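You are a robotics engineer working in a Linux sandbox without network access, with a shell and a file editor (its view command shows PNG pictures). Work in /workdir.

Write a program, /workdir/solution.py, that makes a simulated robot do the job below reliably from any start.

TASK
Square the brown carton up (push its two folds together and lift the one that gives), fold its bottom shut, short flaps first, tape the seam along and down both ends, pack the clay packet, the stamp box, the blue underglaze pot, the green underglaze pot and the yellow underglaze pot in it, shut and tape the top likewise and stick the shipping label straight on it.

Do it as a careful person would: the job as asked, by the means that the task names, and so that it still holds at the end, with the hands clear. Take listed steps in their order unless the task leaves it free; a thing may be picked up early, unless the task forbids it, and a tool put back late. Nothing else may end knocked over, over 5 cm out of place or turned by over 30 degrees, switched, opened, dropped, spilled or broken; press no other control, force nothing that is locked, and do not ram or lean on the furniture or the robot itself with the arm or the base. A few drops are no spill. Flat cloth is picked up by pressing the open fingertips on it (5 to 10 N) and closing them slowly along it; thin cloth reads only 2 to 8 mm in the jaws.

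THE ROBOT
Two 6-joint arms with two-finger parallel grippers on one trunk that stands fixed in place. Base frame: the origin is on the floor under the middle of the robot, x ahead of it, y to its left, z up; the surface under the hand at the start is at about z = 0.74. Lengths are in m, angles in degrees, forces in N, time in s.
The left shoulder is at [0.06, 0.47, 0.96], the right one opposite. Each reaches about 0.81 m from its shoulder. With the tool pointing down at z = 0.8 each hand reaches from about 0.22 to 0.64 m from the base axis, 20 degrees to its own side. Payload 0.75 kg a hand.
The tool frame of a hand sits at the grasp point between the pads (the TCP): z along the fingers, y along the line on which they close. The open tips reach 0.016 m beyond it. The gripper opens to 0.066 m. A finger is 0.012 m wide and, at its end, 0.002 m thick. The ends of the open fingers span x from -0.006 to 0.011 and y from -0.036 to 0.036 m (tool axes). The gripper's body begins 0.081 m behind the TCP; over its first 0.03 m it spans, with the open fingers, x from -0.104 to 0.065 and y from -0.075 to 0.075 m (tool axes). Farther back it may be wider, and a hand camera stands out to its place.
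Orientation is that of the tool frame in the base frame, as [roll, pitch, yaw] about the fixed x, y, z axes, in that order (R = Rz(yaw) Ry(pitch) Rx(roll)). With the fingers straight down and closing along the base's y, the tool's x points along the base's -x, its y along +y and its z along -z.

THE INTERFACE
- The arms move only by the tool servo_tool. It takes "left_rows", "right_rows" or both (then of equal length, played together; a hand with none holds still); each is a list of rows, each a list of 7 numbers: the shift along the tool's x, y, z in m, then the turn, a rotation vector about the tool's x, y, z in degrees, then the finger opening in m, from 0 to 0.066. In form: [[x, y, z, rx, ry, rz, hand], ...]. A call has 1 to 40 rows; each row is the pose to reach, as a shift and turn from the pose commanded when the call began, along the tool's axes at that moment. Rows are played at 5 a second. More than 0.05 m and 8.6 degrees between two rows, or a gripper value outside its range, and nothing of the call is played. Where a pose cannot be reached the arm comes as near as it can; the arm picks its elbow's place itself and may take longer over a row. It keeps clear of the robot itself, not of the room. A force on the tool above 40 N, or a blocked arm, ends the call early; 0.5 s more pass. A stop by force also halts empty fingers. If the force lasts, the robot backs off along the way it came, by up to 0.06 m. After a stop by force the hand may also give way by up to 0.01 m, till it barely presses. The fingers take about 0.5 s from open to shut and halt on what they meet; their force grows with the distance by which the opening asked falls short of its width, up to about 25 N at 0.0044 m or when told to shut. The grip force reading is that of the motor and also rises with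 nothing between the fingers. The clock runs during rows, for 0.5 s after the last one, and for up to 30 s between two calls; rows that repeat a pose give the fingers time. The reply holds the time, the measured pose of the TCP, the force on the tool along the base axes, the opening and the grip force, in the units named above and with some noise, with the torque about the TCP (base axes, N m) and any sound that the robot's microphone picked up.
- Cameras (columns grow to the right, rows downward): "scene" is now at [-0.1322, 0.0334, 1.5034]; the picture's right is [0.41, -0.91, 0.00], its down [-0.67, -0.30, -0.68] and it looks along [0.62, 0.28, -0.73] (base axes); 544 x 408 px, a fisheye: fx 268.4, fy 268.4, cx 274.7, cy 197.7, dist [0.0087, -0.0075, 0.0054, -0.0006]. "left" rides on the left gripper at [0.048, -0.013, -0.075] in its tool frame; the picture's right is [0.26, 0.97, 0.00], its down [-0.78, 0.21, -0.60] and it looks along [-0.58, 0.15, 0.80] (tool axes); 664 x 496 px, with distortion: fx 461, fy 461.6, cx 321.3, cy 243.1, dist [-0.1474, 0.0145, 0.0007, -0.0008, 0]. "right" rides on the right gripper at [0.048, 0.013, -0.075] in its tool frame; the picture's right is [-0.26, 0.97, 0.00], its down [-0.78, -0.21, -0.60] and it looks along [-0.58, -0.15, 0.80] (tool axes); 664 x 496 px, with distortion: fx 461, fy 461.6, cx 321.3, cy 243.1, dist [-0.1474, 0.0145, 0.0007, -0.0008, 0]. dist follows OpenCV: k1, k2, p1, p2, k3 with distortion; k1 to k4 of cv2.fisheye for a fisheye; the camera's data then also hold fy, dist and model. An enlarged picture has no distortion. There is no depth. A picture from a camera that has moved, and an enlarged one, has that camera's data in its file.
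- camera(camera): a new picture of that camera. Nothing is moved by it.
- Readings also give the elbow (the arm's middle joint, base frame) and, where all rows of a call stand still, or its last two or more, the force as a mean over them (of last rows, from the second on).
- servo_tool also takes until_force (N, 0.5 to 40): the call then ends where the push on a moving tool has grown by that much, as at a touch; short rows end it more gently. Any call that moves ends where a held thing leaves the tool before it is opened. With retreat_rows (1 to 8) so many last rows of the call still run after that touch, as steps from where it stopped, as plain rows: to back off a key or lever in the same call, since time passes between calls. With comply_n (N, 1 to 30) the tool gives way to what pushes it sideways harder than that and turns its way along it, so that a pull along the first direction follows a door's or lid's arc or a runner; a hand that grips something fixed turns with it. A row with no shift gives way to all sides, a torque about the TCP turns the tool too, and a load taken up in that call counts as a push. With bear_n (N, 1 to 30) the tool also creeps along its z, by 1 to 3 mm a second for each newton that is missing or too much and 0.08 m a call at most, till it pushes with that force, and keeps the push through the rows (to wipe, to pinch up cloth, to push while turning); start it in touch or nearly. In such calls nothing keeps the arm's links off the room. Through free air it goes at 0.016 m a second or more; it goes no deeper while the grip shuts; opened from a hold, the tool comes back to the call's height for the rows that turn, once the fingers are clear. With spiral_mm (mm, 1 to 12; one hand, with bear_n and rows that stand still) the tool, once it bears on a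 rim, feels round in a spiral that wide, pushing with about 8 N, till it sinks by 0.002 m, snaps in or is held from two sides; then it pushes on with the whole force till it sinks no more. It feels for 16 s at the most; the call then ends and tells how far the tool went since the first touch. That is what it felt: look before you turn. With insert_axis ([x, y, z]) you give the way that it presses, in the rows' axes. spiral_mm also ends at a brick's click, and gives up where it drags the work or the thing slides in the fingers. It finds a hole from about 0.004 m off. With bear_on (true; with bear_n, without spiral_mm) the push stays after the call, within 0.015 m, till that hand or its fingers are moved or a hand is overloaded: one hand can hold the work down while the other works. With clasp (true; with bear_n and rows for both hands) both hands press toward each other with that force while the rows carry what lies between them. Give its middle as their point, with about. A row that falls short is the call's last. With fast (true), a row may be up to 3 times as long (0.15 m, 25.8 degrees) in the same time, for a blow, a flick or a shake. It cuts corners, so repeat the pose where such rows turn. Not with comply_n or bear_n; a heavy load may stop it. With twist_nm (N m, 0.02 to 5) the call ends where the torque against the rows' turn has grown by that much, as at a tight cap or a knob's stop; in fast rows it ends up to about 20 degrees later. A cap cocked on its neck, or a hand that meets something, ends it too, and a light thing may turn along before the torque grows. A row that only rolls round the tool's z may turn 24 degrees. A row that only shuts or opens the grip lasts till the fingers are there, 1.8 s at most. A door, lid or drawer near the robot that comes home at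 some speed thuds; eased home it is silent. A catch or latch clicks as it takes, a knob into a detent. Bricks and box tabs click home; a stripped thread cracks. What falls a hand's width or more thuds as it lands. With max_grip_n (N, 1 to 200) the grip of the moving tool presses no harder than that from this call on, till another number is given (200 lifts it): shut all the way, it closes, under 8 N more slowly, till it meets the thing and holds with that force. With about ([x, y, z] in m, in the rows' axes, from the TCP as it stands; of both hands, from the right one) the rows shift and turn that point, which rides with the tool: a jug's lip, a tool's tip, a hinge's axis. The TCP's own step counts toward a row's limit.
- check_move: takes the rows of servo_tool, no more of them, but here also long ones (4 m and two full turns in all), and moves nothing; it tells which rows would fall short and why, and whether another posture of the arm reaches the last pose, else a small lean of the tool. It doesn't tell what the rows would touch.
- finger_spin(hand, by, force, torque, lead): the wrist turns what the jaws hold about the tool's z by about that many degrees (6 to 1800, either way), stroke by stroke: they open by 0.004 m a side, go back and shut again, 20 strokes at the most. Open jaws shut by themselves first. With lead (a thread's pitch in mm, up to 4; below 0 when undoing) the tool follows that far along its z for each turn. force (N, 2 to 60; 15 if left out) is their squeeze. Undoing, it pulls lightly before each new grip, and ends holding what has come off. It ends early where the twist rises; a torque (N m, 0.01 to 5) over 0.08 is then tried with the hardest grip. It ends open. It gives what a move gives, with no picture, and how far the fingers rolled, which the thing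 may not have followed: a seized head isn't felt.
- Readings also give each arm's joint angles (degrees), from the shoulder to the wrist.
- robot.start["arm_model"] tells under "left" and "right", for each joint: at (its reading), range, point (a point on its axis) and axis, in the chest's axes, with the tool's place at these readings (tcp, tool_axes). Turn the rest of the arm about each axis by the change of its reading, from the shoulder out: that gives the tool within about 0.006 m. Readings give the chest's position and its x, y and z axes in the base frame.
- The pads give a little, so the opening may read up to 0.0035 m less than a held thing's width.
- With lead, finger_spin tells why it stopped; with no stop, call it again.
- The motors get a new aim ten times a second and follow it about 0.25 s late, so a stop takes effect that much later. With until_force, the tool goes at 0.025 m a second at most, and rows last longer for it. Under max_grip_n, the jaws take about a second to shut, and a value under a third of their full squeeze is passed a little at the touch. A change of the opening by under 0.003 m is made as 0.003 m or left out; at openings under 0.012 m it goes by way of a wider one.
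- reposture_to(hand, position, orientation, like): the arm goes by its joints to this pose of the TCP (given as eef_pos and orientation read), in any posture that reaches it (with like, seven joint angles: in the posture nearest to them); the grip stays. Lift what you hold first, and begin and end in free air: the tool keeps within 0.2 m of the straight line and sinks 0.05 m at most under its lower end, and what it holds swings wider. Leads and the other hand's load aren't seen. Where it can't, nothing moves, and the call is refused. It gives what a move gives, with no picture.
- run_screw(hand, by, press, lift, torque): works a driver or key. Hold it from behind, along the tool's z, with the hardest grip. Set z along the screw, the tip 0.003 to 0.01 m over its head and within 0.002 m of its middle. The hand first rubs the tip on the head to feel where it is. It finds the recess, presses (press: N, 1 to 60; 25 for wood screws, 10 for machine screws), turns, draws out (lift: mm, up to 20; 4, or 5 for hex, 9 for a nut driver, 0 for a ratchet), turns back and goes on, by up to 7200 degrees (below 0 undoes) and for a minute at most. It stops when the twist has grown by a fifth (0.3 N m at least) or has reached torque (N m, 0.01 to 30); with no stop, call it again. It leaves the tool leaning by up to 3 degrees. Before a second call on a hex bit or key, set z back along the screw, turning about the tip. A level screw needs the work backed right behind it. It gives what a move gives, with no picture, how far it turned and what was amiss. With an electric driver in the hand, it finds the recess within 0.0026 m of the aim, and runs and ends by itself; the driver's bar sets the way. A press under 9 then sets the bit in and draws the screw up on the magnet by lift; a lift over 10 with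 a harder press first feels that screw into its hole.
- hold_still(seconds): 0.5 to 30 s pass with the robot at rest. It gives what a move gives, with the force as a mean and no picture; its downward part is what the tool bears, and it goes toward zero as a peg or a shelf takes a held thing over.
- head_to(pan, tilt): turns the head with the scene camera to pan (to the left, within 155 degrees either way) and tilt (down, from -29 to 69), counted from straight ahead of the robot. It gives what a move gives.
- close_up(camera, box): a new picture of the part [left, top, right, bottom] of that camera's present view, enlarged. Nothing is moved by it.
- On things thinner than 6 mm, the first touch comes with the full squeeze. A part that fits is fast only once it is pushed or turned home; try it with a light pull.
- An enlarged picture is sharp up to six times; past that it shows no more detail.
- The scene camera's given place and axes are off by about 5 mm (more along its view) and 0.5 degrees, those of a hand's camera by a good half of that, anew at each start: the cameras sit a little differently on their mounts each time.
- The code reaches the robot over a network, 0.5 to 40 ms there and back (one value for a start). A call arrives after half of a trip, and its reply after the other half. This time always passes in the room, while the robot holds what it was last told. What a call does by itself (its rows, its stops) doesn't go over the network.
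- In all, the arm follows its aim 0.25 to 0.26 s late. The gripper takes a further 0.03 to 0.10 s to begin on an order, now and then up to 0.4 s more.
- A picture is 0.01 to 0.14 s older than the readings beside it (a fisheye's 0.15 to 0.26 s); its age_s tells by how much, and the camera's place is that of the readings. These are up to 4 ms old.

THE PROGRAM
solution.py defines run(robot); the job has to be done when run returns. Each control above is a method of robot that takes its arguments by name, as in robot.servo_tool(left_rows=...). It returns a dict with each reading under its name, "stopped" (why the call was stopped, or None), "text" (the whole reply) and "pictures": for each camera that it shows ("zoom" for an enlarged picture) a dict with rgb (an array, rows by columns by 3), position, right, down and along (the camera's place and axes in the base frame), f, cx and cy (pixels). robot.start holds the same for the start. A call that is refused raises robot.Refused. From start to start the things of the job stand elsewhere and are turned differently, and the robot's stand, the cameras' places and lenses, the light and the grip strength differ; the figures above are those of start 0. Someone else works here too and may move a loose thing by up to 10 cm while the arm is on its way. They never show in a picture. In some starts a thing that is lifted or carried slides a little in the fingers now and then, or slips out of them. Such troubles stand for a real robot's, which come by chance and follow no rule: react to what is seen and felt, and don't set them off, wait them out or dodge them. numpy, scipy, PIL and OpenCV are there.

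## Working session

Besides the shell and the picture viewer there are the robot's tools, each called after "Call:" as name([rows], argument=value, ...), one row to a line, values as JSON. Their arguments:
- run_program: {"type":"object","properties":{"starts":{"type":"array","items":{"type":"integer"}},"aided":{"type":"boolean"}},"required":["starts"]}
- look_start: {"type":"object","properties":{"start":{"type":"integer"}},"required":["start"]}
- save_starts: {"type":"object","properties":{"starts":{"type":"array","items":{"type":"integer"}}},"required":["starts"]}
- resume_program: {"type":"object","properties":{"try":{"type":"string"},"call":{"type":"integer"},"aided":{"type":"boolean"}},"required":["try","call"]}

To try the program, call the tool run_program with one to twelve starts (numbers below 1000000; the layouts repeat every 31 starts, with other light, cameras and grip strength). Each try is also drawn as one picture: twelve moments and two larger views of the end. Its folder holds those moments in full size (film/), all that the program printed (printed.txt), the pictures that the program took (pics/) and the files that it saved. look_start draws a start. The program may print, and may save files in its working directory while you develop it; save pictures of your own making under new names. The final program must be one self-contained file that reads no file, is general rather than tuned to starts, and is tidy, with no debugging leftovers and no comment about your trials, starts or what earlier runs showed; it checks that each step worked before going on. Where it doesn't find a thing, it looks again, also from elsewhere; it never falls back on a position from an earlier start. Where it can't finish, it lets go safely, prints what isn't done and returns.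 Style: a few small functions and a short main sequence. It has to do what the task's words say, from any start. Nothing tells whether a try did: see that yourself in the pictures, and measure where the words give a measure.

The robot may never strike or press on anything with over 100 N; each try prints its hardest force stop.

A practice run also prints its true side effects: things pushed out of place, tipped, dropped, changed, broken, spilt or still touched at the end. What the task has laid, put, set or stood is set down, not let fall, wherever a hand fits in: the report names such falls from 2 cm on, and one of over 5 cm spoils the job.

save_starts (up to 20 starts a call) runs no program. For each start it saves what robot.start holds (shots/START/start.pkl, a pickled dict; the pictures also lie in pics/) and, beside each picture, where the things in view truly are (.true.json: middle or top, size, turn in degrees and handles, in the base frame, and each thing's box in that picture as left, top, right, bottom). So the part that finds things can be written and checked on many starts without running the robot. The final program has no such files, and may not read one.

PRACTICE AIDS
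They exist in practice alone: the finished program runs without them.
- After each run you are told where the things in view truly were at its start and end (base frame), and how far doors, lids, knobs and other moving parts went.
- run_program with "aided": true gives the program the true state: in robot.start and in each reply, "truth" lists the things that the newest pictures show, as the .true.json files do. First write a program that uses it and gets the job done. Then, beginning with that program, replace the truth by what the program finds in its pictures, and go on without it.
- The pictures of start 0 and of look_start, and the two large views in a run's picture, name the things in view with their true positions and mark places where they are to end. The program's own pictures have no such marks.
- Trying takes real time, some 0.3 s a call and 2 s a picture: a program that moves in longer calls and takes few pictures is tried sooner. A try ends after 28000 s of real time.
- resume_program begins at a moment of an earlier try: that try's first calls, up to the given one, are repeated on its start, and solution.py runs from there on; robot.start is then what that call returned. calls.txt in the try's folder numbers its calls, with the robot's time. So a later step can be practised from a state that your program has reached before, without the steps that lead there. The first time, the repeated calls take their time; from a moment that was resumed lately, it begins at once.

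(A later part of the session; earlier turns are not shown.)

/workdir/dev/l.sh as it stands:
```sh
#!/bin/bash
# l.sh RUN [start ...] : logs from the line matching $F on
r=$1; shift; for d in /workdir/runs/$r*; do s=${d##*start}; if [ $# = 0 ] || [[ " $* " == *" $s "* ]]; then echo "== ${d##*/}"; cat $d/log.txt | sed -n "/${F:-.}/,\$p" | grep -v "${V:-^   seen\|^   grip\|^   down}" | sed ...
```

Call:
run_program(starts=[0,1,3,4,7,10,12,16], aided=true)

```text
start 0: the program ran to its end; ended at 1072 s after 515 calls; force stops 0; side effects: none; picture: runs/122_start0/film.png
truly, at the start (base frame, m): brown carton middle [0.505, -0.124, 0.742], turned -101.0 degrees; clay packet middle [0.501, 0.228, 0.759], turned 25.0 degrees; brown carton inside top [0.457, -0.115, 0.818], turned -101.0 degrees; stamp box middle [0.595, 0.136, 0.756], turned 179.0 degrees; blue underglaze pot middle [0.381, 0.132, 0.763], turned 164.0 degrees; green underglaze pot middle [0.59, 0.282, 0.763], turned 2.0 degrees; yellow underglaze pot middle [0.491, 0.107, 0.763], turned -40.0 degrees; shipping label middle [0.692, 0.205, 0.815], turned -115.0 degrees; brown carton left bottom flap middle [0.424, -0.073, 0.748], turned to 0.0 degrees (shut 90.0, open 0.0); brown carton front bottom flap middle [0.413, -0.107, 0.742], turned to 0.0 degrees (shut 90.0, open 0.0); brown carton back bottom flap middle [0.386, -0.254, 0.751], turned to 0.0 degrees (shut 90.0, open 0.0); brown carton left wall middle [0.512, -0.09, 0.748], turned to 2.0 degrees (shut 90.0, open 0.0); brown carton back wall middle [0.478, -0.272, 0.751], turned to 178.0 degrees (shut 90.0, open 0.0); label feeder middle [0.716, 0.194, 0.777], turned -115.0 degrees; middle mould piece middle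 [0.6, 0.529, 0.779], turned -85.0 degrees; brown carton left top flap middle [0.6, -0.106, 0.748], turned to 0.0 degrees (shut 90.0, open 0.0)
truly, at the end (base frame, m): brown carton middle [0.476, -0.035, 0.797], turned -40.0 degrees; green underglaze pot middle [0.429, -0.089, 0.766], turned 56.0 degrees; shipping label middle [0.448, -0.073, 0.855], turned -130.0 degrees; middle mould piece middle [0.535, 0.614, 0.779], turned -98.0 degrees; brown carton back top flap middle [0.406, -0.128, 0.853], turned to 90.2 degrees (shut 90.0, open 0.0); middle mould piece middle [0.6, 0.529, 0.779], turned -85.0 degrees; brown carton back wall middle [0.382, -0.157, 0.797], turned to 92.5 degrees (shut 90.0, open 0.0); brown carton right top flap middle [0.484, -0.145, 0.846], turned to 94.3 degrees (shut 90.0, open 0.0); red wedge middle [0.525, 0.736, 0.797], turned -90.0 degrees
truly, parts that move: brown carton left bottom flap turns from 90 (shut) to 0 (open) degrees: 0 at the start, -3.3 to 149.6 on the way, 89.7 at the end; brown carton front bottom flap turns from 90 (shut) to 0 (open) degrees: 0 at the start, -30.9 to 90.3 on the way, 90 at the end; brown carton back bottom flap turns from 90 (shut) to 0 (open) degrees: 0 at the start, -33.4 to 90.4 on the way, 90 at the end; brown carton left wall turns from 90 (shut) to 0 (open) degrees: 2 at the start, 2 to 135 on the way, 87.5 at the end; brown carton back wall turns from 90 (shut) to 0 (open) degrees: 178 at the start, 45 to 178 on the way, 92.5 at the end; brown carton left top flap turns from 90 (shut) to 0 (open) degrees: 0 at the start, -84.6 to 146.6 on the way, 90 at the end; brown carton front top flap turns from 90 (shut) to 0 (open) degrees: 0 at the start, -123.3 to 90.4 on the way, 90.3 at the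 end; brown carton right bottom flap turns from 90 (shut) to 0 (open) degrees: -0 at the start, -1.7 to 157.3 on the way, 89.7 at the end

start 1: the program ran to its end; ended at 662 s after 326 calls; force stops 1, the hardest at 40 N; side effects: tape gun is still touched; picture: runs/122_start1/film.png
truly, at the start (base frame, m): brown carton middle [0.4, -0.123, 0.742], turned -75.0 degrees; clay packet middle [0.319, 0.255, 0.759], turned 60.0 degrees; brown carton inside top [0.352, -0.136, 0.818], turned -75.0 degrees; stamp box middle [0.437, 0.167, 0.756], turned -42.0 degrees; blue underglaze pot middle [0.304, 0.118, 0.763], turned -109.0 degrees; green underglaze pot middle [0.544, 0.303, 0.763], turned -123.0 degrees; yellow underglaze pot middle [0.596, -0.082, 0.763], turned 82.0 degrees; shipping label middle [0.561, 0.171, 0.815], turned -121.0 degrees; brown carton left bottom flap middle [0.304, -0.113, 0.748], turned to 0.0 degrees (shut 90.0, open 0.0); brown carton left wall middle [0.391, -0.09, 0.748], turned to 2.0 degrees (shut 90.0, open 0.0); brown carton front bottom flap middle [0.31, -0.148, 0.742], turned to 0.0 degrees (shut 90.0, open 0.0); brown carton left top flap middle [0.478, -0.066, 0.748], turned to 0.0 degrees (shut 90.0, open 0.0); brown carton front top flap middle [0.491, -0.099, 0.742], turned to 0.0 degrees (shut 90.0, open 0.0); brown carton back bottom flap middle [0.349, -0.293, 0.751], turned to 0.0 degrees (shut 90.0, open 0.0); brown carton back wall middle [0.439, -0.268, 0.751], turned to 178.0 degrees (shut 90.0, open 0.0); brown carton back top flap middle [0.53, -0.243, 0.751], turned to 0.0 degrees (shut 90.0, open 0.0)
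truly, at the end (base frame, m): brown carton middle [0.336, -0.152, 0.871], turned -39.0 degrees; clay packet middle [0.273, 0.54, 0.759], turned 93.0 degrees; brown carton inside top [0.384, -0.093, 0.921], turned -39.0 degrees; stamp box middle [0.351, 0.452, 0.756], turned -87.0 degrees; blue underglaze pot middle [0.273, 0.451, 0.763], turned -109.0 degrees; green underglaze pot middle [0.277, 0.361, 0.763], turned -152.0 degrees; yellow underglaze pot middle [0.335, 0.362, 0.763], turned 102.0 degrees; shipping label middle [0.561, 0.171, 0.815], turned -121.0 degrees; brown carton right wall middle [0.474, -0.165, 0.871], turned to 87.4 degrees (shut 90.0, open 0.0); brown carton left wall middle [0.3, -0.025, 0.871], turned to 87.4 degrees (shut 90.0, open 0.0); brown carton right bottom flap middle [0.445, -0.14, 0.92], turned to 94.4 degrees (shut 90.0, open 0.0); brown carton left bottom flap middle [0.328, -0.05, 0.921], turned to 93.7 degrees (shut 90.0, open 0.0); brown carton left top flap middle [0.3, -0.025, 0.782], turned to -0.0 degrees (shut 90.0, open 0.0); brown carton back wall middle [0.437, -0.037, 0.871], turned to 92.6 degrees (shut 90.0, open 0.0); brown carton right top flap middle [0.474, -0.165, 0.782], turned to -0.0 degrees (shut 90.0, open 0.0); brown carton back bottom flap middle [0.414, -0.067, 0.927], turned to 90.4 degrees (shut 90.0, open 0.0)
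truly, parts that move: brown carton left bottom flap turns from 90 (shut) to 0 (open) degrees: 0 at the start, -0.8 to 155.8 on the way, 93.7 at the end; brown carton left wall turns from 90 (shut) to 0 (open) degrees: 2 at the start, 2 to 135 on the way, 87.4 at the end; brown carton front bottom flap turns from 90 (shut) to 0 (open) degrees: 0 at the start, -28.3 to 90.4 on the way, 89.9 at the end; brown carton left top flap turns from 90 (shut) to 0 (open) degrees: 0 at the start, 0 to 0 on the way, -0 at the end; brown carton front top flap turns from 90 (shut) to 0 (open) degrees: 0 at the start, 0 to 4.5 on the way, 1.4 at the end; brown carton back bottom flap turns from 90 (shut) to 0 (open) degrees: 0 at the start, -36.2 to 90.4 on the way, 90.4 at the end; brown carton back wall turns from 90 (shut) to 0 (open) degrees: 178 at the start, 45 to 178 on the way, 92.6 at the end; brown carton back top flap turns from 90 (shut) to 0 (open) degrees: 0 at the start, -1 to 2.8 on the way, -0.3 at the end

start 3: the program ran to its end; ended at 1428 s after 703 calls; force stops 0; side effects: none; picture: runs/122_start3/film.png
truly, at the start (base frame, m): clay packet middle [0.554, 0.242, 0.759], turned -22.0 degrees; brown carton inside top [0.351, -0.183, 0.818], turned -11.0 degrees; stamp box middle [0.425, 0.062, 0.756], turned -95.0 degrees; blue underglaze pot middle [0.548, 0.125, 0.763], turned 167.0 degrees; green underglaze pot middle [0.381, 0.168, 0.763], turned 168.0 degrees; yellow underglaze pot middle [0.31, 0.076, 0.763], turned -85.0 degrees; shipping label middle [0.629, 0.1, 0.815], turned -88.0 degrees; brown carton left wall middle [0.326, -0.127, 0.748], turned to 2.0 degrees (shut 90.0, open 0.0); brown carton left bottom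 flap middle [0.309, -0.216, 0.748], turned to 0.0 degrees (shut 90.0, open 0.0); brown carton front bottom flap middle [0.343, -0.226, 0.742], turned to 0.0 degrees (shut 90.0, open 0.0); brown carton back wall middle [0.508, -0.163, 0.751], turned to 178.0 degrees (shut 90.0, open 0.0); brown carton left top flap middle [0.344, -0.039, 0.748], turned to 0.0 degrees (shut 90.0, open 0.0); brown carton front top flap middle [0.379, -0.042, 0.742], turned to 0.0 degrees (shut 90.0, open 0.0); brown carton back bottom flap middle [0.49, -0.255, 0.751], turned to 0.0 degrees (shut 90.0, open 0.0); brown carton back top flap middle [0.526, -0.071, 0.751], turned to 0.0 degrees (shut 90.0, open 0.0); label feeder middle [0.655, 0.101, 0.777], turned -88.0 degrees
truly, at the end (base frame, m): brown carton middle [0.442, -0.037, 0.797], turned -42.0 degrees; green underglaze pot middle [0.388, -0.084, 0.766], turned -143.0 degrees; shipping label middle [0.629, 0.1, 0.815], turned -88.0 degrees; middle mould piece middle [0.435, 0.613, 0.779], turned -98.0 degrees; middle mould piece middle [0.5, 0.528, 0.779], turned -85.0 degrees; red wedge middle [0.425, 0.736, 0.797], turned -90.0 degrees; red tape gun middle [0.537, -0.52, 0.769], turned 8.0 degrees; brown carton back top flap middle [0.368, -0.125, 0.853], turned to 90.2 degrees (shut 90.0, open 0.0); pressure block middle [0.545, 0.615, 0.775], turned -86.0 degrees; brown carton right top flap middle [0.445, -0.146, 0.846], turned to 94.3 degrees (shut 90.0, open 0.0); brown carton back wall middle [0.342, -0.153, 0.797], turned to 92.0 degrees (shut 90.0, open 0.0); brown carton right wall middle [0.474, -0.17, 0.797], turned to 88.0 degrees (shut 90.0, open 0.0)
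truly, parts that move: brown carton left wall turns from 90 (shut) to 0 (open) degrees: 2 at the start, 2 to 135 on the way, 88 at the end; brown carton left bottom flap turns from 90 (shut) to 0 (open) degrees: 0 at the start, -0.7 to 160 on the way, 89.7 at the end; brown carton front bottom flap turns from 90 (shut) to 0 (open) degrees: 0 at the start, -32.5 to 90.5 on the way, 90 at the end; brown carton back wall turns from 90 (shut) to 0 (open) degrees: 178 at the start, 45 to 178 on the way, 92 at the end; brown carton left top flap turns from 90 (shut) to 0 (open) degrees: 0 at the start, -88.4 to 146.5 on the way, 91 at the end; brown carton front top flap turns from 90 (shut) to 0 (open) degrees: 0 at the start, -114 to 90.4 on the way, 90.4 at the end; brown carton back bottom flap turns from 90 (shut) to 0 (open) degrees: 0 at the start, -36.3 to 90.5 on the way, 90 at the end; brown carton back top flap turns from 90 (shut) to 0 (open) degrees: 0 at the start, -28.5 to 90.4 on the way, 90.2 at the end

start 4: the program ran to its end; ended at 1044 s after 508 calls; force stops 0; side effects: none; picture: runs/122_start4/film.png
truly, at the start (base frame, m): brown carton middle [0.505, -0.113, 0.742], turned -109.0 degrees; clay packet middle [0.492, 0.232, 0.759], turned -147.0 degrees; brown carton inside top [0.458, -0.097, 0.818], turned -109.0 degrees; stamp box middle [0.433, 0.072, 0.756], turned 70.0 degrees; blue underglaze pot middle [0.313, 0.171, 0.763], turned 173.0 degrees; green underglaze pot middle [0.348, 0.104, 0.763], turned 59.0 degrees; yellow underglaze pot middle [0.373, 0.293, 0.763], turned -79.0 degrees; shipping label middle [0.635, 0.142, 0.815], turned -90.0 degrees; brown carton front bottom flap middle [0.416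, -0.083, 0.742], turned to 0.0 degrees (shut 90.0, open 0.0); brown carton left bottom flap middle [0.431, -0.051, 0.748], turned to 0.0 degrees (shut 90.0, open 0.0); brown carton back bottom flap middle [0.368, -0.225, 0.751], turned to 0.0 degrees (shut 90.0, open 0.0); brown carton left wall middle [0.516, -0.08, 0.748], turned to 2.0 degrees (shut 90.0, open 0.0); brown carton back wall middle [0.457, -0.255, 0.751], turned to 178.0 degrees (shut 90.0, open 0.0); brown carton left top flap middle [0.602, -0.109, 0.748], turned to 0.0 degrees (shut 90.0, open 0.0); label feeder middle [0.661, 0.142, 0.777], turned -90.0 degrees; brown carton front top flap middle [0.594, -0.143, 0.742], turned to 0.0 degrees (shut 90.0, open 0.0)
truly, at the end (base frame, m): brown carton middle [0.432, -0.04, 0.797], turned -40.0 degrees; green underglaze pot middle [0.39, -0.099, 0.766], turned 114.0 degrees; shipping label middle [0.4, -0.081, 0.855], turned -129.0 degrees; middle mould piece middle [0.485, 0.613, 0.779], turned -98.0 degrees; middle mould piece middle [0.55, 0.528, 0.779], turned -85.0 degrees; red tape gun middle [0.528, -0.492, 0.769], turned 10.0 degrees; brown carton back top flap middle [0.363, -0.132, 0.853], turned to 89.9 degrees (shut 90.0, open 0.0); brown carton back wall middle [0.338, -0.161, 0.797], turned to 92.4 degrees (shut 90.0, open 0.0); brown carton right top flap middle [0.441, -0.149, 0.846], turned to 94.4 degrees (shut 90.0, open 0.0); red wedge middle [0.475, 0.736, 0.797], turned -90.0 degrees; brown carton right wall middle [0.471, -0.172, 0.797], turned to 87.6 degrees (shut 90.0, open 0.0)
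truly, parts that move: brown carton front bottom flap turns from 90 (shut) to 0 (open) degrees: 0 at the start, -30.5 to 90.4 on the way, 90 at the end; brown carton left bottom flap turns from 90 (shut) to 0 (open) degrees: 0 at the start, -1.5 to 154.4 on the way, 89.7 at the end; brown carton back bottom flap turns from 90 (shut) to 0 (open) degrees: 0 at the start, -35.2 to 90.5 on the way, 90 at the end; brown carton left wall turns from 90 (shut) to 0 (open) degrees: 2 at the start, 2 to 135 on the way, 87.6 at the end; brown carton back wall turns from 90 (shut) to 0 (open) degrees: 178 at the start, 45 to 178 on the way, 92.4 at the end; brown carton left top flap turns from 90 (shut) to 0 (open) degrees: 0 at the start, -84.9 to 146.5 on the way, 90 at the end; brown carton front top flap turns from 90 (shut) to 0 (open) degrees: 0 at the start, -118.9 to 90.4 on the way, 90.3 at the end; brown carton right bottom flap turns from 90 (shut) to 0 (open) degrees: -0 at the start, -0.6 to 159.4 on the way, 89.7 at the end

start 7: the program ran to its end; ended at 1015 s after 497 calls; force stops 0; side effects: none; picture: runs/122_start7/film.png
truly, at the start (base frame, m): brown carton middle [0.389, -0.075, 0.742], turned -76.0 degrees; clay packet middle [0.453, 0.282, 0.759], turned 64.0 degrees; brown carton inside top [0.341, -0.086, 0.818], turned -76.0 degrees; stamp box middle [0.468, 0.152, 0.756], turned 127.0 degrees; blue underglaze pot middle [0.366, 0.25, 0.763], turned 90.0 degrees; green underglaze pot middle [0.338, 0.158, 0.763], turned 139.0 degrees; yellow underglaze pot middle [0.325, 0.318, 0.763], turned -26.0 degrees; shipping label middle [0.59, 0.271, 0.815], turned -68.0 degrees; brown carton left bottom flap middle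 [0.294, -0.061, 0.748], turned to 0.0 degrees (shut 90.0, open 0.0); brown carton left wall middle [0.381, -0.04, 0.748], turned to 2.0 degrees (shut 90.0, open 0.0); brown carton front bottom flap middle [0.298, -0.097, 0.742], turned to 0.0 degrees (shut 90.0, open 0.0); brown carton left top flap middle [0.468, -0.019, 0.748], turned to 0.0 degrees (shut 90.0, open 0.0); brown carton back wall middle [0.424, -0.22, 0.751], turned to 178.0 degrees (shut 90.0, open 0.0); brown carton back bottom flap middle [0.333, -0.242, 0.751], turned to 0.0 degrees (shut 90.0, open 0.0); brown carton front top flap middle [0.48, -0.053, 0.742], turned to 0.0 degrees (shut 90.0, open 0.0); brown carton back top flap middle [0.515, -0.198, 0.751], turned to 0.0 degrees (shut 90.0, open 0.0)
truly, at the end (base frame, m): brown carton middle [0.439, -0.035, 0.797], turned -41.0 degrees; green underglaze pot middle [0.389, -0.087, 0.766], turned -170.0 degrees; shipping label middle [0.419, -0.069, 0.855], turned -129.0 degrees; middle mould piece middle [0.5, 0.578, 0.779], turned -85.0 degrees; red tape gun middle [0.495, -0.433, 0.769], turned -10.0 degrees; middle mould piece middle [0.435, 0.663, 0.779], turned -98.0 degrees; brown carton back top flap middle [0.366, -0.125, 0.853], turned to 90.4 degrees (shut 90.0, open 0.0); brown carton back wall middle [0.341, -0.154, 0.797], turned to 91.8 degrees (shut 90.0, open 0.0); brown carton right top flap middle [0.445, -0.144, 0.846], turned to 94.6 degrees (shut 90.0, open 0.0); pressure block middle [0.545, 0.665, 0.775], turned -86.0 degrees; red wedge middle [0.425, 0.786, 0.797], turned -90.0 degrees
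truly, parts that move: brown carton left bottom flap turns from 90 (shut) to 0 (open) degrees: 0 at the start, -1.1 to 154.5 on the way, 89.7 at the end; brown carton left wall turns from 90 (shut) to 0 (open) degrees: 2 at the start, 2 to 135 on the way, 88.2 at the end; brown carton front bottom flap turns from 90 (shut) to 0 (open) degrees: 0 at the start, -31.1 to 90.9 on the way, 90 at the end; brown carton left top flap turns from 90 (shut) to 0 (open) degrees: 0 at the start, -83.6 to 146.5 on the way, 93.5 at the end; brown carton back wall turns from 90 (shut) to 0 (open) degrees: 178 at the start, 45 to 178 on the way, 91.8 at the end; brown carton back bottom flap turns from 90 (shut) to 0 (open) degrees: 0 at the start, -30.7 to 90.6 on the way, 90 at the end; brown carton front top flap turns from 90 (shut) to 0 (open) degrees: 0 at the start, -127.1 to 90.6 on the way, 90.5 at the end; brown carton back top flap turns from 90 (shut) to 0 (open) degrees: 0 at the start, -30.1 to 90.9 on the way, 90.4 at the end

start 10: the program ran to its end; ended at 1036 s after 512 calls; force stops 0; side effects: none; picture: runs/122_start10/film.png
truly, at the start (base frame, m): brown carton middle [0.422, -0.139, 0.742], turned -128.0 degrees; clay packet middle [0.365, 0.276, 0.759], turned 114.0 degrees; brown carton inside top [0.383, -0.109, 0.818], turned -128.0 degrees; stamp box middle [0.312, 0.163, 0.756], turned 78.0 degrees; blue underglaze pot middle [0.515, 0.279, 0.763], turned 109.0 degrees; green underglaze pot middle [0.315, 0.089, 0.763], turned 162.0 degrees; yellow underglaze pot middle [0.276, 0.25, 0.763], turned 6.0 degrees; shipping label middle [0.546, 0.134, 0.815], turned -116.0 degrees; brown carton left bottom flap middle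 [0.373, -0.056, 0.748], turned to 0.0 degrees (shut 90.0, open 0.0); brown carton front bottom flap middle [0.348, -0.081, 0.742], turned to 0.0 degrees (shut 90.0, open 0.0); brown carton left wall middle [0.444, -0.111, 0.748], turned to 2.0 degrees (shut 90.0, open 0.0); brown carton back bottom flap middle [0.256, -0.2, 0.751], turned to 0.0 degrees (shut 90.0, open 0.0); brown carton back wall middle [0.33, -0.257, 0.751], turned to 178.0 degrees (shut 90.0, open 0.0); brown carton left top flap middle [0.515, -0.167, 0.748], turned to 0.0 degrees (shut 90.0, open 0.0); brown carton front top flap middle [0.496, -0.197, 0.742], turned to 0.0 degrees (shut 90.0, open 0.0); label feeder middle [0.569, 0.122, 0.777], turned -116.0 degrees
truly, at the end (base frame, m): brown carton middle [0.438, -0.04, 0.797], turned -44.0 degrees; green underglaze pot middle [0.39, -0.092, 0.766], turned -149.0 degrees; shipping label middle [0.406, -0.076, 0.855], turned -134.0 degrees; middle mould piece middle [0.45, 0.528, 0.779], turned -85.0 degrees; middle mould piece middle [0.385, 0.613, 0.779], turned -98.0 degrees; red tape gun middle [0.456, -0.511, 0.769], turned -23.0 degrees; pressure block middle [0.495, 0.615, 0.775], turned -86.0 degrees; red wedge middle [0.375, 0.736, 0.797], turned -90.0 degrees; brown carton back top flap middle [0.363, -0.128, 0.853], turned to 90.1 degrees (shut 90.0, open 0.0); brown carton right top flap middle [0.439, -0.15, 0.846], turned to 94.6 degrees (shut 90.0, open 0.0); brown carton back wall middle [0.336, -0.155, 0.797], turned to 92.5 degrees (shut 90.0, open 0.0); brown carton right wall middle [0.468, -0.175, 0.797], turned to 87.5 degrees (shut 90.0, open 0.0)
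truly, parts that move: brown carton left bottom flap turns from 90 (shut) to 0 (open) degrees: 0 at the start, -1.5 to 155.5 on the way, 89.7 at the end; brown carton front bottom flap turns from 90 (shut) to 0 (open) degrees: 0 at the start, -29.8 to 90.4 on the way, 90 at the end; brown carton left wall turns from 90 (shut) to 0 (open) degrees: 2 at the start, 2 to 135 on the way, 87.5 at the end; brown carton back bottom flap turns from 90 (shut) to 0 (open) degrees: 0 at the start, -36.3 to 90.5 on the way, 90 at the end; brown carton back wall turns from 90 (shut) to 0 (open) degrees: 178 at the start, 45 to 178 on the way, 92.5 at the end; brown carton left top flap turns from 90 (shut) to 0 (open) degrees: 0 at the start, -85.7 to 146.6 on the way, 90 at the end; brown carton front top flap turns from 90 (shut) to 0 (open) degrees: 0 at the start, -118.1 to 90.4 on the way, 90.3 at the end; brown carton back top flap turns from 90 (shut) to 0 (open) degrees: 0 at the start, -30.1 to 90.5 on the way, 90.1 at the end

start 12: the program ran to its end; ended at 1118 s after 615 calls; force stops 14, the hardest at 48 N; side effects: none; picture: runs/122_start12/film.png
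truly, at the start (base frame, m): brown carton middle [0.484, -0.243, 0.742], turned -64.0 degrees; clay packet middle [0.481, 0.167, 0.759], turned 13.0 degrees; brown carton inside top [0.439, -0.265, 0.818], turned -64.0 degrees; stamp box middle [0.433, 0.038, 0.756], turned 73.0 degrees; blue underglaze pot middle [0.4, 0.151, 0.763], turned 177.0 degrees; green underglaze pot middle [0.613, 0.151, 0.763], turned 28.0 degrees; yellow underglaze pot middle [0.489, -0.061, 0.763], turned -2.0 degrees; shipping label middle [0.582, 0.003, 0.815], turned -91.0 degrees; brown carton left bottom flap middle [0.388, -0.251, 0.748], turned to 0.0 degrees (shut 90.0, open 0.0); brown carton front bottom flap middle [0.4, -0.284, 0.742], turned to 0.0 degrees (shut 90.0, open 0.0); brown carton left wall middle [0.469, -0.211, 0.748], turned to 2.0 degrees (shut 90.0, open 0.0); brown carton back bottom flap middle [0.465, -0.419, 0.751], turned to 0.0 degrees (shut 90.0, open 0.0); brown carton back wall middle [0.549, -0.378, 0.751], turned to 178.0 degrees (shut 90.0, open 0.0); brown carton left top flap middle [0.55, -0.172, 0.748], turned to 0.0 degrees (shut 90.0, open 0.0); brown carton front top flap middle [0.568, -0.202, 0.742], turned to 0.0 degrees (shut 90.0, open 0.0); label feeder middle [0.608, 0.002, 0.777], turned -91.0 degrees
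truly, at the end (base frame, m): brown carton middle [0.473, -0.018, 0.85], turned -26.0 degrees; stamp box middle [0.506, -0.066, 0.801], turned 155.0 degrees; blue underglaze pot middle [0.492, -0.128, 0.808], turned -57.0 degrees; green underglaze pot middle [0.509, -0.157, 0.775], turned -44.0 degrees; yellow underglaze pot middle [0.466, -0.129, 0.777], turned -154.0 degrees; shipping label middle [0.584, 0.026, 0.815], turned -102.0 degrees; brown carton front top flap middle [0.46, -0.048, 0.938], turned to -1.6 degrees (shut 90.0, open 0.0); brown carton right top flap middle [0.503, -0.141, 0.885], turned to 63.7 degrees (shut 90.0, open 0.0); brown carton back top flap middle [0.4, -0.182, 0.881], turned to -5.2 degrees (shut 90.0, open 0.0); brown carton right wall middle [0.545, -0.133, 0.821], turned to 87.4 degrees (shut 90.0, open 0.0); brown carton left top flap middle [0.371, -0.066, 0.872], turned to 90.1 degrees (shut 90.0, open 0.0); brown carton back wall middle [0.415, -0.149, 0.795], turned to 92.6 degrees (shut 90.0, open 0.0); brown carton right bottom flap middle [0.517, -0.1, 0.772], turned to 89.7 degrees (shut 90.0, open 0.0); brown carton front bottom flap middle [0.466, -0.031, 0.784], turned to 89.3 degrees (shut 90.0, open 0.0); brown carton left wall middle [0.344, -0.034, 0.824], turned to 87.4 degrees (shut 90.0, open 0.0); brown carton back bottom flap middle [0.439, -0.098, 0.756], turned to 89.2 degrees (shut 90.0, open 0.0)
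truly, parts that move: brown carton left bottom flap turns from 90 (shut) to 0 (open) degrees: 0 at the start, -6 to 145.9 on the way, 89.7 at the end; brown carton front bottom flap turns from 90 (shut) to 0 (open) degrees: 0 at the start, -29.1 to 90.4 on the way, 89.3 at the end; brown carton left wall turns from 90 (shut) to 0 (open) degrees: 2 at the start, 2 to 135 on the way, 87.4 at the end; brown carton back bottom flap turns from 90 (shut) to 0 (open) degrees: 0 at the start, -35.5 to 90.4 on the way, 89.2 at the end; brown carton back wall turns from 90 (shut) to 0 (open) degrees: 178 at the start, 45 to 178 on the way, 92.6 at the end; brown carton left top flap turns from 90 (shut) to 0 (open) degrees: 0 at the start, -81.4 to 149.7 on the way, 90.1 at the end; brown carton front top flap turns from 90 (shut) to 0 (open) degrees: 0 at the start, -29.4 to 12.6 on the way, -1.6 at the end; brown carton back top flap turns from 90 (shut) to 0 (open) degrees: 0 at the start, -28.9 to 2.4 on the way, -5.2 at the end

start 16: the program ran to its end; ended at 535 s after 261 calls; force stops 0; side effects: none; picture: runs/122_start16/film.png
truly, at the start (base frame, m): brown carton middle [0.425, -0.203, 0.742], turned -90.0 degrees; clay packet middle [0.43, 0.107, 0.759], turned -86.0 degrees; brown carton inside top [0.375, -0.203, 0.818], turned -90.0 degrees; stamp box middle [0.405, 0.03, 0.756], turned -80.0 degrees; blue underglaze pot middle [0.304, 0.032, 0.763], turned -177.0 degrees; green underglaze pot middle [0.509, 0.168, 0.763], turned -177.0 degrees; yellow underglaze pot middle [0.377, 0.204, 0.763], turned -97.0 degrees; shipping label middle [0.585, 0.042, 0.815], turned -90.0 degrees; brown carton left bottom flap middle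 [0.335, -0.168, 0.748], turned to 0.0 degrees (shut 90.0, open 0.0); brown carton left wall middle [0.425, -0.168, 0.748], turned to 2.0 degrees (shut 90.0, open 0.0); brown carton front bottom flap middle [0.331, -0.203, 0.742], turned to 0.0 degrees (shut 90.0, open 0.0); brown carton left top flap middle [0.515, -0.168, 0.748], turned to 0.0 degrees (shut 90.0, open 0.0); brown carton back bottom flap middle [0.331, -0.353, 0.751], turned to 0.0 degrees (shut 90.0, open 0.0); brown carton back wall middle [0.425, -0.353, 0.751], turned to 178.0 degrees (shut 90.0, open 0.0); brown carton front top flap middle [0.519, -0.203, 0.742], turned to 0.0 degrees (shut 90.0, open 0.0); label feeder middle [0.611, 0.042, 0.777], turned -90.0 degrees
truly, at the end (base frame, m): brown carton middle [0.338, -0.195, 0.871], turned -28.0 degrees; clay packet middle [0.271, 0.36, 0.759], turned -89.0 degrees; brown carton inside top [0.374, -0.127, 0.921], turned -28.0 degrees; stamp box middle [0.269, 0.634, 0.756], turned -89.0 degrees; blue underglaze pot middle [0.271, 0.451, 0.763], turned -176.0 degrees; green underglaze pot middle [0.353, 0.358, 0.763], turned -176.0 degrees; yellow underglaze pot middle [0.275, 0.542, 0.763], turned -93.0 degrees; shipping label middle [0.585, 0.042, 0.815], turned -90.0 degrees; brown carton right bottom flap middle [0.443, -0.162, 0.918], turned to 97.5 degrees (shut 90.0, open 0.0); brown carton right wall middle [0.476, -0.181, 0.871], turned to 87.4 degrees (shut 90.0, open 0.0); brown carton left bottom flap middle [0.311, -0.095, 0.922], turned to 92.3 degrees (shut 90.0, open 0.0); brown carton front bottom flap middle [0.356, -0.161, 0.927], turned to 90.3 degrees (shut 90.0, open 0.0); brown carton left wall middle [0.278, -0.076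, 0.871], turned to 87.4 degrees (shut 90.0, open 0.0); brown carton back bottom flap middle [0.398, -0.096, 0.927], turned to 90.4 degrees (shut 90.0, open 0.0); brown carton back wall middle [0.416, -0.062, 0.871], turned to 92.6 degrees (shut 90.0, open 0.0); brown carton right top flap middle [0.476, -0.181, 0.782], turned to 0.0 degrees (shut 90.0, open 0.0)
truly, parts that move: brown carton left bottom flap turns from 90 (shut) to 0 (open) degrees: 0 at the start, -1.3 to 153.2 on the way, 92.3 at the end; brown carton left wall turns from 90 (shut) to 0 (open) degrees: 2 at the start, 2 to 135 on the way, 87.4 at the end; brown carton front bottom flap turns from 90 (shut) to 0 (open) degrees: 0 at the start, -34.1 to 90.4 on the way, 90.3 at the end; brown carton left top flap turns from 90 (shut) to 0 (open) degrees: 0 at the start, 0 to 0 on the way, -0 at the end; brown carton back bottom flap turns from 90 (shut) to 0 (open) degrees: 0 at the start, -33.8 to 90.5 on the way, 90.4 at the end; brown carton back wall turns from 90 (shut) to 0 (open) degrees: 178 at the start, 45 to 178 on the way, 92.6 at the end; brown carton front top flap turns from 90 (shut) to 0 (open) degrees: 0 at the start, 0 to 3.3 on the way, 1 at the end; brown carton back top flap turns from 90 (shut) to 0 (open) degrees: 0 at the start, 0 to 2.3 on the way, 1.8 at the end
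```

```bash
cd /workdir; python3 dev/s.py 122 | sed 's/![0-9]* [a-z]*>set_down l the force on the tool chan; //g'
```

```text
122_start0 #clear:8 off L p529,256,789 e17,6,18 r-1,-3,1 f3,2,15 w66 |; #open:78 f f t36 t91 #stand:113 #bring:120 bb #spread:129 b #short:135 b #long:143 bb g [True] b w24,23,22,22 #flip:237 b (0.003) #flare:245 bbbb #pack:291 bbb bb #back:369 bb #short2:381 b #long2:390 bb g [True] b w22,22,21,21 #label:484 bb stuck 1,30 1.2 0.66; 
122_start1 #clear:8 #open:91 f f t38 t91 #stand:126 #bring:133 bb #spread:142 b #short:148 b #long:156 bb g [True] b w1,1,0,1 b g [True] b w17,16,16,16 #flip:323 b !326 take_by_corners>fly r the force on the tool pass; FAILURE an arm met something on its way [main, 2110, turn_over, 1196, take_by_corners, 1167, fly, 273]; 
122_start10 #clear:7 #open:82 f f t39 t92 #stand:117 #bring:124 bb #spread:133 b #short:139 b #long:147 bb g [True] b w19,18,18,18 #flip:237 b (0.002) #flare:245 bbbb #pack:291 bbbbb #back:368 bb #short2:380 b #long2:389 bb g [True] b w17,17,16,16 #label:481 bb stuck 2,29 0.4 0.84; 
122_start12 #clear:8 #open:83 f f f t36 t90 #stand:125 #bring:132 bb #spread:141 b #short:147 b #long:155 bb g [True] b w16,15,15,15 #flip:247 b (-0.01) #flare:255 bbb !301 lay_far_flap_out>bear l the force on the tool pass; !303 lay_far_flap_out>bear l the force on the tool pass; !305 lay_far_flap_out>bear l the force on the tool pass; !307 lay_far_flap_out>bear l the force on the tool pass; !309 lay_far_flap_out>bear l the force on the tool pass; !311 lay_far_flap_out>bear l the force on the tool pass; !313 lay_far_flap_out>bear l the force on the tool pass; !315 lay_far_flap_out>bear l the force on the tool pass; b #pack:331 bb b b b #back:416 bb #short2:428 b #long2:437 !451 shut_long_flaps>fold_long_flaps r the force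 on the tool pass; !456 fold_long_flaps>bear l the arm was blocked; the c; !458 fold_long_flaps>bear l the arm was blocked; the c; !460 fold_long_flaps>bear l the arm was blocked (hand ; !462 fold_long_flaps>bear l the arm was blocked (hand ; !464 fold_long_flaps>bear l the arm was blocked (hand ; !466 fold_long_flaps>bear l the arm was blocked (hand ; !468 fold_long_flaps>bear l the arm was blocked (hand ; !470 fold_long_flaps>bear l the arm was blocked (hand ; !472 fold_long_flaps>bear l the arm was blocked (hand ; !474 fold_long_flaps>bear l the arm was blocked (hand ; bb !498 shut_long_flaps>fold_long_flaps r the force on the tool pass; !505 fold_long_flaps>bear l the arm was blocked; the c; !507 fold_long_flaps>bear l the arm was blocked; the c; !509 fold_long_flaps>bear l the arm was blocked; the c; bb !548 fold_long_flaps>bear l the force on the tool pass; !550 fold_long_flaps>bear l the arm was blocked (hand ; !564 shut_long_flaps>fold_long_flaps l the force on the tool pass; bb !597 fold_long_flaps>bear l the force on the tool pass; !605 shut_long_flaps>fold_long_flaps l the force on the tool pass; FAILURE the carton is not to be seen [main, 2110, seal, 1657, shut_long_flaps, 1387, see_box, 2090, see_box, 876, find, 329]; 
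122_start16 #clear:8 #open:79 f f t39 t91 #stand:114 #bring:121 bb #spread:130 b #short:136 b #long:144 bb g [True] b w16,16,15,15 #flip:242 b (0.026) b (0.026) b (0.024) FAILURE the carton cannot be clasped [main, 2110, turn_over, 1196, take_by_corners, 1173]; 
122_start3 #clear:8 #open:76 f f t41 t91 #stand:111 #bring:118 bb #spread:127 b #short:133 b #long:141 bb g [True] b w22,22,22,21 #flip:237 b (0.002) #flare:245 bbbb #pack:291 bbbbb #back:368 bbb #short2:388 b #long2:397 bb g [False] bb g [False] bb g [False] bb g [False] b FAILURE the tape does not hold [main, 2110, seal, 1661]; 
122_start4 #clear:8 #open:68 f f t34 t91 #stand:103 #bring:110 bb #spread:119 b #short:125 b #long:133 bb g [True] b w23,23,22,21 #flip:231 b (0.007) #flare:239 bbbb #pack:285 bbbbb #back:362 bb #short2:374 b #long2:383 bb g [True] b w20,20,20,19 #label:477 bb stuck 1,25 0.8 0.83; 
122_start7 #clear:7 #open:67 f f t37 t92 #stand:102 #bring:109 bb #spread:118 b #short:124 b #long:132 bb g [True] b w21,21,20,20 #flip:222 b (0.004) #flare:230 bbbb #pack:276 bbbbb #back:353 bb #short2:365 b #long2:374 bb g [True] b w19,19,19,19 #label:466 bb stuck -4,39 1.9 0.78; 
```

```bash
cd /workdir && cat dev/t.sh; F='## long2' N=150 W=150 dev/l.sh 122 3
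```

```text
#!/bin/bash
for d in /workdir/runs/$1*; do echo "== $d"; grep -v "heard: rip$\|patch score\|^   score" $d/log.txt | sed 's/ l:[-0-9,]*//; s/ true / /; s/ f [-0-9,]*//; s/seal>tape>roll_tape>//; s/tape>roll_tape>//' | cut -c1-${W:-110} | paste -d'|' - - - ; done
== 122_start3
## long2 397
7,6 -10,-1 l:112,4,-53 r:-112,-4,-53 L9,74,20 e-7,-7,1 R2,-68,57 e0,0,0 bb=89 bt=10 fb=90 ft=1 lb=90 lt=88 lw=87 rt=95
5,6 -9,0 l:111,4,-53 r:-112,-1,-53 L9,76,19 e-6,-6,0 R3,-47,45 e-1,-2,-3 bb=89 bt=34 fb=90 ft=1 lb=90 lt=88 lw=87 rt=95
6,0 -10,0 l:111,3,-53 r:-112,-1,-53 L12,62,51 e-9,-5,-6 R3,-28,6 e0,0,2 bb=90 bt=90 fb=90 ft=14 lb=90 lt=91 lw=87 rt=95
4,1 -4,0 l:111,3,-53 r:-112,-1,-53 L9,45,47 e-3,0,-3 R3,-28,6 e0,0,2 bb=90 bt=90 fb=90 ft=33 lb=90 lt=91 lw=87 rt=95
3,1 7,0 l:111,3,-53 r:-112,-1,-53 L3,42,34 e11,8,0 R3,-28,6 e0,0,2 bb=90 bt=90 fb=90 ft=49 lb=90 lt=91 lw=87 rt=95
 l:111,3,-53 r:-112,-1,-53 L3,32,11 e9,4,6 R3,-28,6 e1,0,2 bb=90 bt=90 fb=90 ft=90 lb=90 lt=91 lw=87 rt=95
   score 0.08 43,94,88,89
416 box 388,-88,851 137 skew 2 err 0,0 -1,-1 43,94,88,89 bb=90 bt=90 fb=90 ft=43 lb=90 lt=91 rb=90 rt=95
   score 0.106 91,94,91,94
423 box 388,-87,851 138 skew 1 err 0,1 0,-1 91,94,91,94 bb=90 bt=90 fb=90 ft=90 lb=90 lt=91 rt=95
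   gun 498,-540,769 7 0,0,0 0
   gun score 0.68 10,16,2
435 seen -108,12,48 held 0,1,-11 0,16,-1
-155,40 115 pv 17 2 true -154,2,39 be 116 ln 1 f 6,-8,-7 l:110,2,-57
-150,-42 134 pv 17 2 true -149,3,-41 be 135 ln 1 f 8,-8,-4 l:110,2,-57
-126,-42 134 pv 17 2 true -126,3,-48 be 135 ln 1 f -9,10,-6 l:110,2,-57
   ! 440 seal>tape>roll_tape>roll_up_far_end>go heard: rip
-125,-32 134,9 pv 17 -5 true -126,7,-42 be 129 ln 1 f -14,6,-6 l:110,2,-57
   ! 441 seal>tape>roll_tape>roll_up_far_end>go heard: rip
-125,8 130,8 pv 17 -6 true -126,4,-9 be 125 ln -1 f -6,0,-8 l:110,2,-57
-125,14 124,1 pv 18 0 true -121,7,5 be 124 ln 1 f -7,8,-4 l:110,2,-57
-120,36 116 pv 17 0 true -120,1,26 be 116 ln 0 f -6,8,-3 l:110,2,-57
-94,28 108 pv 17 1 true -94,3,21 be 108 ln 0 f -5,7,-3 l:110,2,-57
   patch score 0.72
445 seen -93,2,28 miss 0,0,0
-94,26 107 pv 16 1 true -92,-3,17 be 108 ln -1 f -1,1,-7 l:110,2,-57
   ! 447 seal>tape>roll_tape>roll_along_seam>land>go heard: rip
-94,12 103,1,9 pv 15 4 true -93,-3,12 be 106 ln -1 f -4,4,8 l:110,2,-57
   sunk -0.0042
   ! 448 seal>tape>roll_tape>roll_along_seam>follow>go heard: rip
-75,12 99,1,9 pv 15 4 true -70,-4,12 be 102 ln -1 f -4,5,8 l:110,2,-57
   patch score 0.78
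449 seen -72,-2,12 miss 0,0,0
   ! 450 seal>tape>roll_tape>roll_along_seam>follow>go heard: rip
-50,12 93,1,9 pv 15 5 true -40,-4,12 be 97 ln -1 f -3,5,7 l:110,2,-57
   patch score 0.76
451 seen -43,-4,12 miss 0,0,-2
   ! 452 seal>tape>roll_tape>roll_along_seam>follow>go heard: rip
-15,12 84,1,9 pv 14 5 true -1,-4,12 be 88 ln -1 f -2,5,7 l:110,2,-57
   patch score 0.76
453 seen -5,-1,12 miss 0,0,-4
   ! 455 seal>tape>roll_tape>roll_along_seam>follow>go heard: rip
20,12 76,1,9 pv 13 4 true 33,-2,12 be 79 ln -1 f -2,-2,7 l:110,2,-57
   patch score 0.76
456 seen 32,-1,12 miss 0,0,-5
   ! 457 seal>tape>roll_tape>roll_along_seam>follow>go heard: rip
55,12 68,1,9 pv 12 3 true 58,-3,11 be 70 ln -1 f -1,-2,8 l:110,2,-57
   patch score 0.78
458 seen 55,-1,12 miss 6,0,-9
   ! 459 seal>tape>roll_tape>roll_along_seam>go heard: rip, rip
100,12 61,1,8 pv 11 1 true 96,-3,11 be 60 ln -1 f -5,-4,5 l:110,2,-57
104,14 60,0,1 pv 11 2 true 97,-3,11 be 60 ln -1 f -4,-6,-4 l:110,2,-57
110,24 50 pv 11 3 true 102,-3,16 be 51 ln 3 f -2,-2,-4 l:110,2,-57
112,22 30 pv 11 3 true 99,-2,13 be 32 ln 8 f -6,-6,-4 l:110,2,-57
   patch score 0.76
463 seen 97,5,22 miss 6,0,-12
109,20 29 pv 11 3 true 110,4,12 be 30 ln 8 f -7,-5,-5 l:110,2,-57
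109,12 28,0,4 pv 10 1 true 111,5,11 be 26 ln 8 f -3,-5,5 l:110,2,-57
124,12 26,0,4 pv 11 4 true 132,4,-14 be 29 ln 8 f -7,-5,-4 l:110,2,-57
132,-12 24 pv 11 3 true 132,6,-22 be 26 ln 8 f -7,-5,-3 l:110,2,-57
127,-14 23 pv 11 4 true 129,5,-25 be 26 ln 8 f 1,0,-2 l:110,2,-57
   ! 471 seal>tape>roll_tape>roll_down_near_end>go heard: rip
126,-18 23,-6 pv 10 8 true 127,3,-37 be 28 ln 7 f 13,5,-6 l:110,2,-57
   ! 472 seal>tape>roll_tape>roll_down_near_end>go heard: rip, snap, rip
126,-50 23,-6 pv 10 8 true 127,2,-63 be 29 ln 7 f 8,-1,-1 l:110,2,-57
   ! 473 seal>tape>roll_tape>roll_down_near_end>go heard: snap
126,-47 45,-6 pv 9 10 true 126,-4,-64 be 51 ln 2 f 10,6,-5 l:110,2,-57
126,-47 60,-4 pv 10 10 true 140,0,-56 be 66 ln -2 f 2,-1,-4 l:110,2,-57
170,-40 60 pv 13 8 true 195,8,-51 be 66 ln 1 f -5,-5,-5 l:110,2,-57
170,70 75 pv 14 8 true 203,15,61 be 81 ln 1 f 0,0,-8 l:110,2,-57
   strip False
   back 7,0,0 -1
   score 0.112 92,93,87,94
490 box 388,-88,851 137 skew 1 err 0,0 -1,-1 92,93,87,94 bt=90 rt=95
   score 0.064 91,93,86,94
   score 0.067 100,82,90,100
   score 0.06 98,83,88,98
494 box 388,-89,851 137 skew 2 err 0,0 -1,-1 100,82,90,100 bb=90 bt=90 fb=90 ft=90 lb=90 lt=91 rt=95
   gun 499,-545,769 9 0,0,0 0
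   gun score 0.68 13,18,2
506 seen -108,15,47 held 1,0,-10 0,17,-1
-155,40 115 pv 17 2 true -154,-4,41 be 117 ln 0 f 7,-7,-7 l:111,3,-57
-150,-42 134 pv 18 2 true -151,1,-39 be 135 ln 1 f 7,-7,-4 l:111,3,-57
-126,-42 134 pv 18 2 true -126,3,-45 be 136 ln 1 f -10,9,-7 l:111,3,-57
   ! 511 seal>tape>roll_tape>roll_up_far_end>go heard: rip
-125,-32 134,9 pv 17 -5 true -126,2,-43 be 129 ln 0 f -12,4,-7 l:110,2,-57
   ! 512 seal>tape>roll_tape>roll_up_far_end>go heard: rip
-125,8 130,8 pv 17 -5 true -125,2,-4 be 126 ln 0 f -8,1,-8 l:110,2,-57
   ! 513 seal>tape>roll_tape>roll_along_seam>go heard: rip
-125,14 124,1 pv 17 0 true -121,-1,6 be 124 ln -1 f -4,5,-5 l:110,2,-57
-120,36 116 pv 17 1 true -119,-1,30 be 117 ln -1 f -7,8,-3 l:110,2,-57
-94,28 108 pv 17 1 true -91,1,22 be 109 ln 0 f -5,9,-3 l:110,2,-57
   patch score 0.73
516 seen -93,1,28 miss 0,0,0
-94,26 107 pv 17 1 true -92,-3,20 be 108 ln -1 f -2,3,-6 l:110,2,-57
-94,12 103,1,9 pv 16 4 true -90,-5,13 be 107 ln -1 f -3,4,7 l:110,2,-57
   sunk -0.003
   ! 519 seal>tape>roll_tape>roll_along_seam>follow>go heard: rip
-75,12 99,1,9 pv 16 5 true -67,-5,12 be 103 ln -1 f -4,5,8 l:110,2,-57
   patch score 0.78
520 seen -71,-4,12 miss 0,0,0
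   ! 521 seal>tape>roll_tape>roll_along_seam>follow>go heard: rip
-50,12 93,1,9 pv 15 5 true -38,-6,13 be 98 ln -1 f -3,5,6 l:110,2,-57
   patch score 0.75
522 seen -43,-4,12 miss 0,0,-2
   ! 523 seal>tape>roll_tape>roll_along_seam>follow>go heard: rip
-15,12 84,1,9 pv 14 6 true 3,-5,12 be 89 ln -1 f -1,2,7 l:110,2,-57
   patch score 0.74
524 seen -3,-2,12 miss 0,0,-2
   ! 526 seal>tape>roll_tape>roll_along_seam>follow>go heard: rip
20,12 76,1,9 pv 13 4 true 33,-3,12 be 79 ln -1 f -2,-3,8 l:110,2,-57
   patch score 0.76
527 seen 32,-1,12 miss 0,0,-5
   ! 528 seal>tape>roll_tape>roll_along_seam>follow>go heard: rip
55,12 68,1,9 pv 12 2 true 56,-3,11 be 69 ln -1 f -3,-4,8 l:110,2,-57
   patch score 0.76
529 seen 55,-2,12 miss 6,0,-8
   ! 530 seal>tape>roll_tape>roll_along_seam>go heard: rip, rip
100,12 61,1,8 pv 11 1 true 98,-1,11 be 61 ln 0 f -4,-4,6 l:110,2,-57
104,14 60,0,1 pv 11 2 true 99,-2,11 be 61 ln 0 f -4,-7,-4 l:110,2,-57
110,24 50 pv 11 4 true 110,-2,16 be 53 ln 4 f 0,0,-2 l:110,2,-57
112,22 30 pv 11 3 true 99,0,13 be 32 ln 9 f -5,-3,-3 l:110,2,-57
   patch score 0.79
534 seen 93,6,22 miss 6,0,-12
109,20 29 pv 11 3 true 114,6,12 be 31 ln 9 f -6,-6,-4 l:110,2,-57
109,12 28,0,4 pv 11 4 true 128,2,-14 be 32 ln 9 f -4,-4,-3 l:110,2,-57
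124,12 26,0,4 pv 11 3 true 135,5,-15 be 29 ln 8 f -7,-5,-4 l:110,2,-57
132,-12 24 pv 11 3 true 136,7,-24 be 26 ln 8 f -7,-7,-3 l:110,2,-57
127,-14 23 pv 11 3 true 130,7,-27 be 25 ln 8 f 2,1,-2 l:110,2,-57
   ! 542 seal>tape>roll_tape>roll_down_near_end>go heard: rip
126,-18 23,-6 pv 11 7 true 128,7,-37 be 28 ln 8 f 12,4,-6 l:110,2,-57
   ! 543 seal>tape>roll_tape>roll_down_near_end>go heard: rip, snap, rip
126,-50 23,-6 pv 10 8 true 127,4,-62 be 28 ln 8 f 7,0,-2 l:110,2,-57
   ! 544 seal>tape>roll_tape>roll_down_near_end>go heard: snap
126,-47 45,-6 pv 11 9 true 128,3,-64 be 51 ln 4 f 10,6,-5 l:110,2,-57
126,-47 60,-4 pv 12 9 true 138,5,-56 be 65 ln 0 f 3,0,-5 l:110,2,-57
170,-40 60 pv 13 8 true 202,9,-50 be 66 ln 2 f -6,-7,-4 l:110,2,-57
170,70 75 pv 14 8 true 207,17,60 be 81 ln 1 f 0,0,-8 l:110,3,-57
   strip False
   back 4,5,0 -3
   score 0.111 92,94,87,93
561 box 389,-90,851 137 skew 1 err 0,0 -1,-1 92,94,87,93 bt=90 rt=94
   score 0.061 92,93,87,93
   score 0.057 99,82,89,96
   score 0.063 98,86,89,95
565 box 390,-92,851 137 skew 1 err -1,0 -1,-1 92,93,87,93 bb=90 bt=90 fb=90 ft=90 lb=90 lt=91 rt=94
   gun 494,-539,769 7 0,0,0 0
   gun score 0.68 -10,-9,0
577 seen -107,-20,47 held -1,0,-9 0,6,0
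```

```bash
cd /workdir && cat tmp/pk.py | head -30; grep -n "snap" runs/122_start3/log.txt | cut -c1-120; python3 tmp/pk.py 420 4 122_start3:490,561,632,703 122_start1:229-323
```

```text
import cv2,numpy as np,pickle,sys,glob
# pk.py SIZE COLS run:n[:x0,y0,x1,y1] ...
S,C=int(sys.argv[1]),int(sys.argv[2]); ims=[]
for a in sys.argv[3:]:
    d,ns,*box=a.split(':'); d=sorted(glob.glob(f'runs/{d}')+glob.glob(f'runs/{d}_*'))[0]; f=open(d+'/truth.pkl','rb'); R={}
    while 1:
        try: r=pickle.load(f)
        except EOFError: break
        R[r['n']]=r
    for n in sum([[k for k in R if int(x.split('-')[0])<=k<=int(x.split('-')[-1])] for x in ns.split(',')],[]):
        i=cv2.imdecode(R[n]['pic']['rgb'],1)[...,::-1]; h,w=i.shape[:2]
        if box: b=[float(x) for x in box[0].split(',')]; i=i[int(h*b[1]):int(h*b[3]),int(w*b[0]):int(w*b[2])]
        k=S/max(i.shape[:2]); i=cv2.resize(i,None,fx=k,fy=k,interpolation=cv2.INTER_AREA if k<1 else cv2.INTER_CUBIC)[:S,:S]
        ims.append(cv2.putText(i.copy(),f'{d[5:]} {n}',(4,16),0,.55,(0,255,255),2))
H=max(i.shape[0] for i in ims); ims=[np.pad(i,((0,H-i.shape[0]),(0,S-i.shape[1]),(0,0))) for i in ims]; ims+=[ims[0]*0]*(-len(ims)%C)
cv2.imwrite('tmp/m.png',np.vstack([np.hstack(ims[i:i+C]) for i in range(0,len(ims),C)]))
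110:   ! 220 seal>tape>roll_tape>roll_down_near_end>go heard: snap
249:   ! 472 seal>tape>roll_tape>roll_down_near_end>go heard: rip, snap, rip
251:   ! 473 seal>tape>roll_tape>roll_down_near_end>go heard: snap
317:   ! 543 seal>tape>roll_tape>roll_down_near_end>go heard: rip, snap, rip
319:   ! 544 seal>tape>roll_tape>roll_down_near_end>go heard: snap
386:   ! 614 seal>tape>roll_tape>roll_down_near_end>go heard: snap, rip
388:   ! 615 seal>tape>roll_tape>roll_down_near_end>go heard: snap
454:   ! 685 seal>tape>roll_tape>roll_down_near_end>go heard: rip, snap, rip
456:   ! 686 seal>tape>roll_tape>roll_down_near_end>go heard: snap
```

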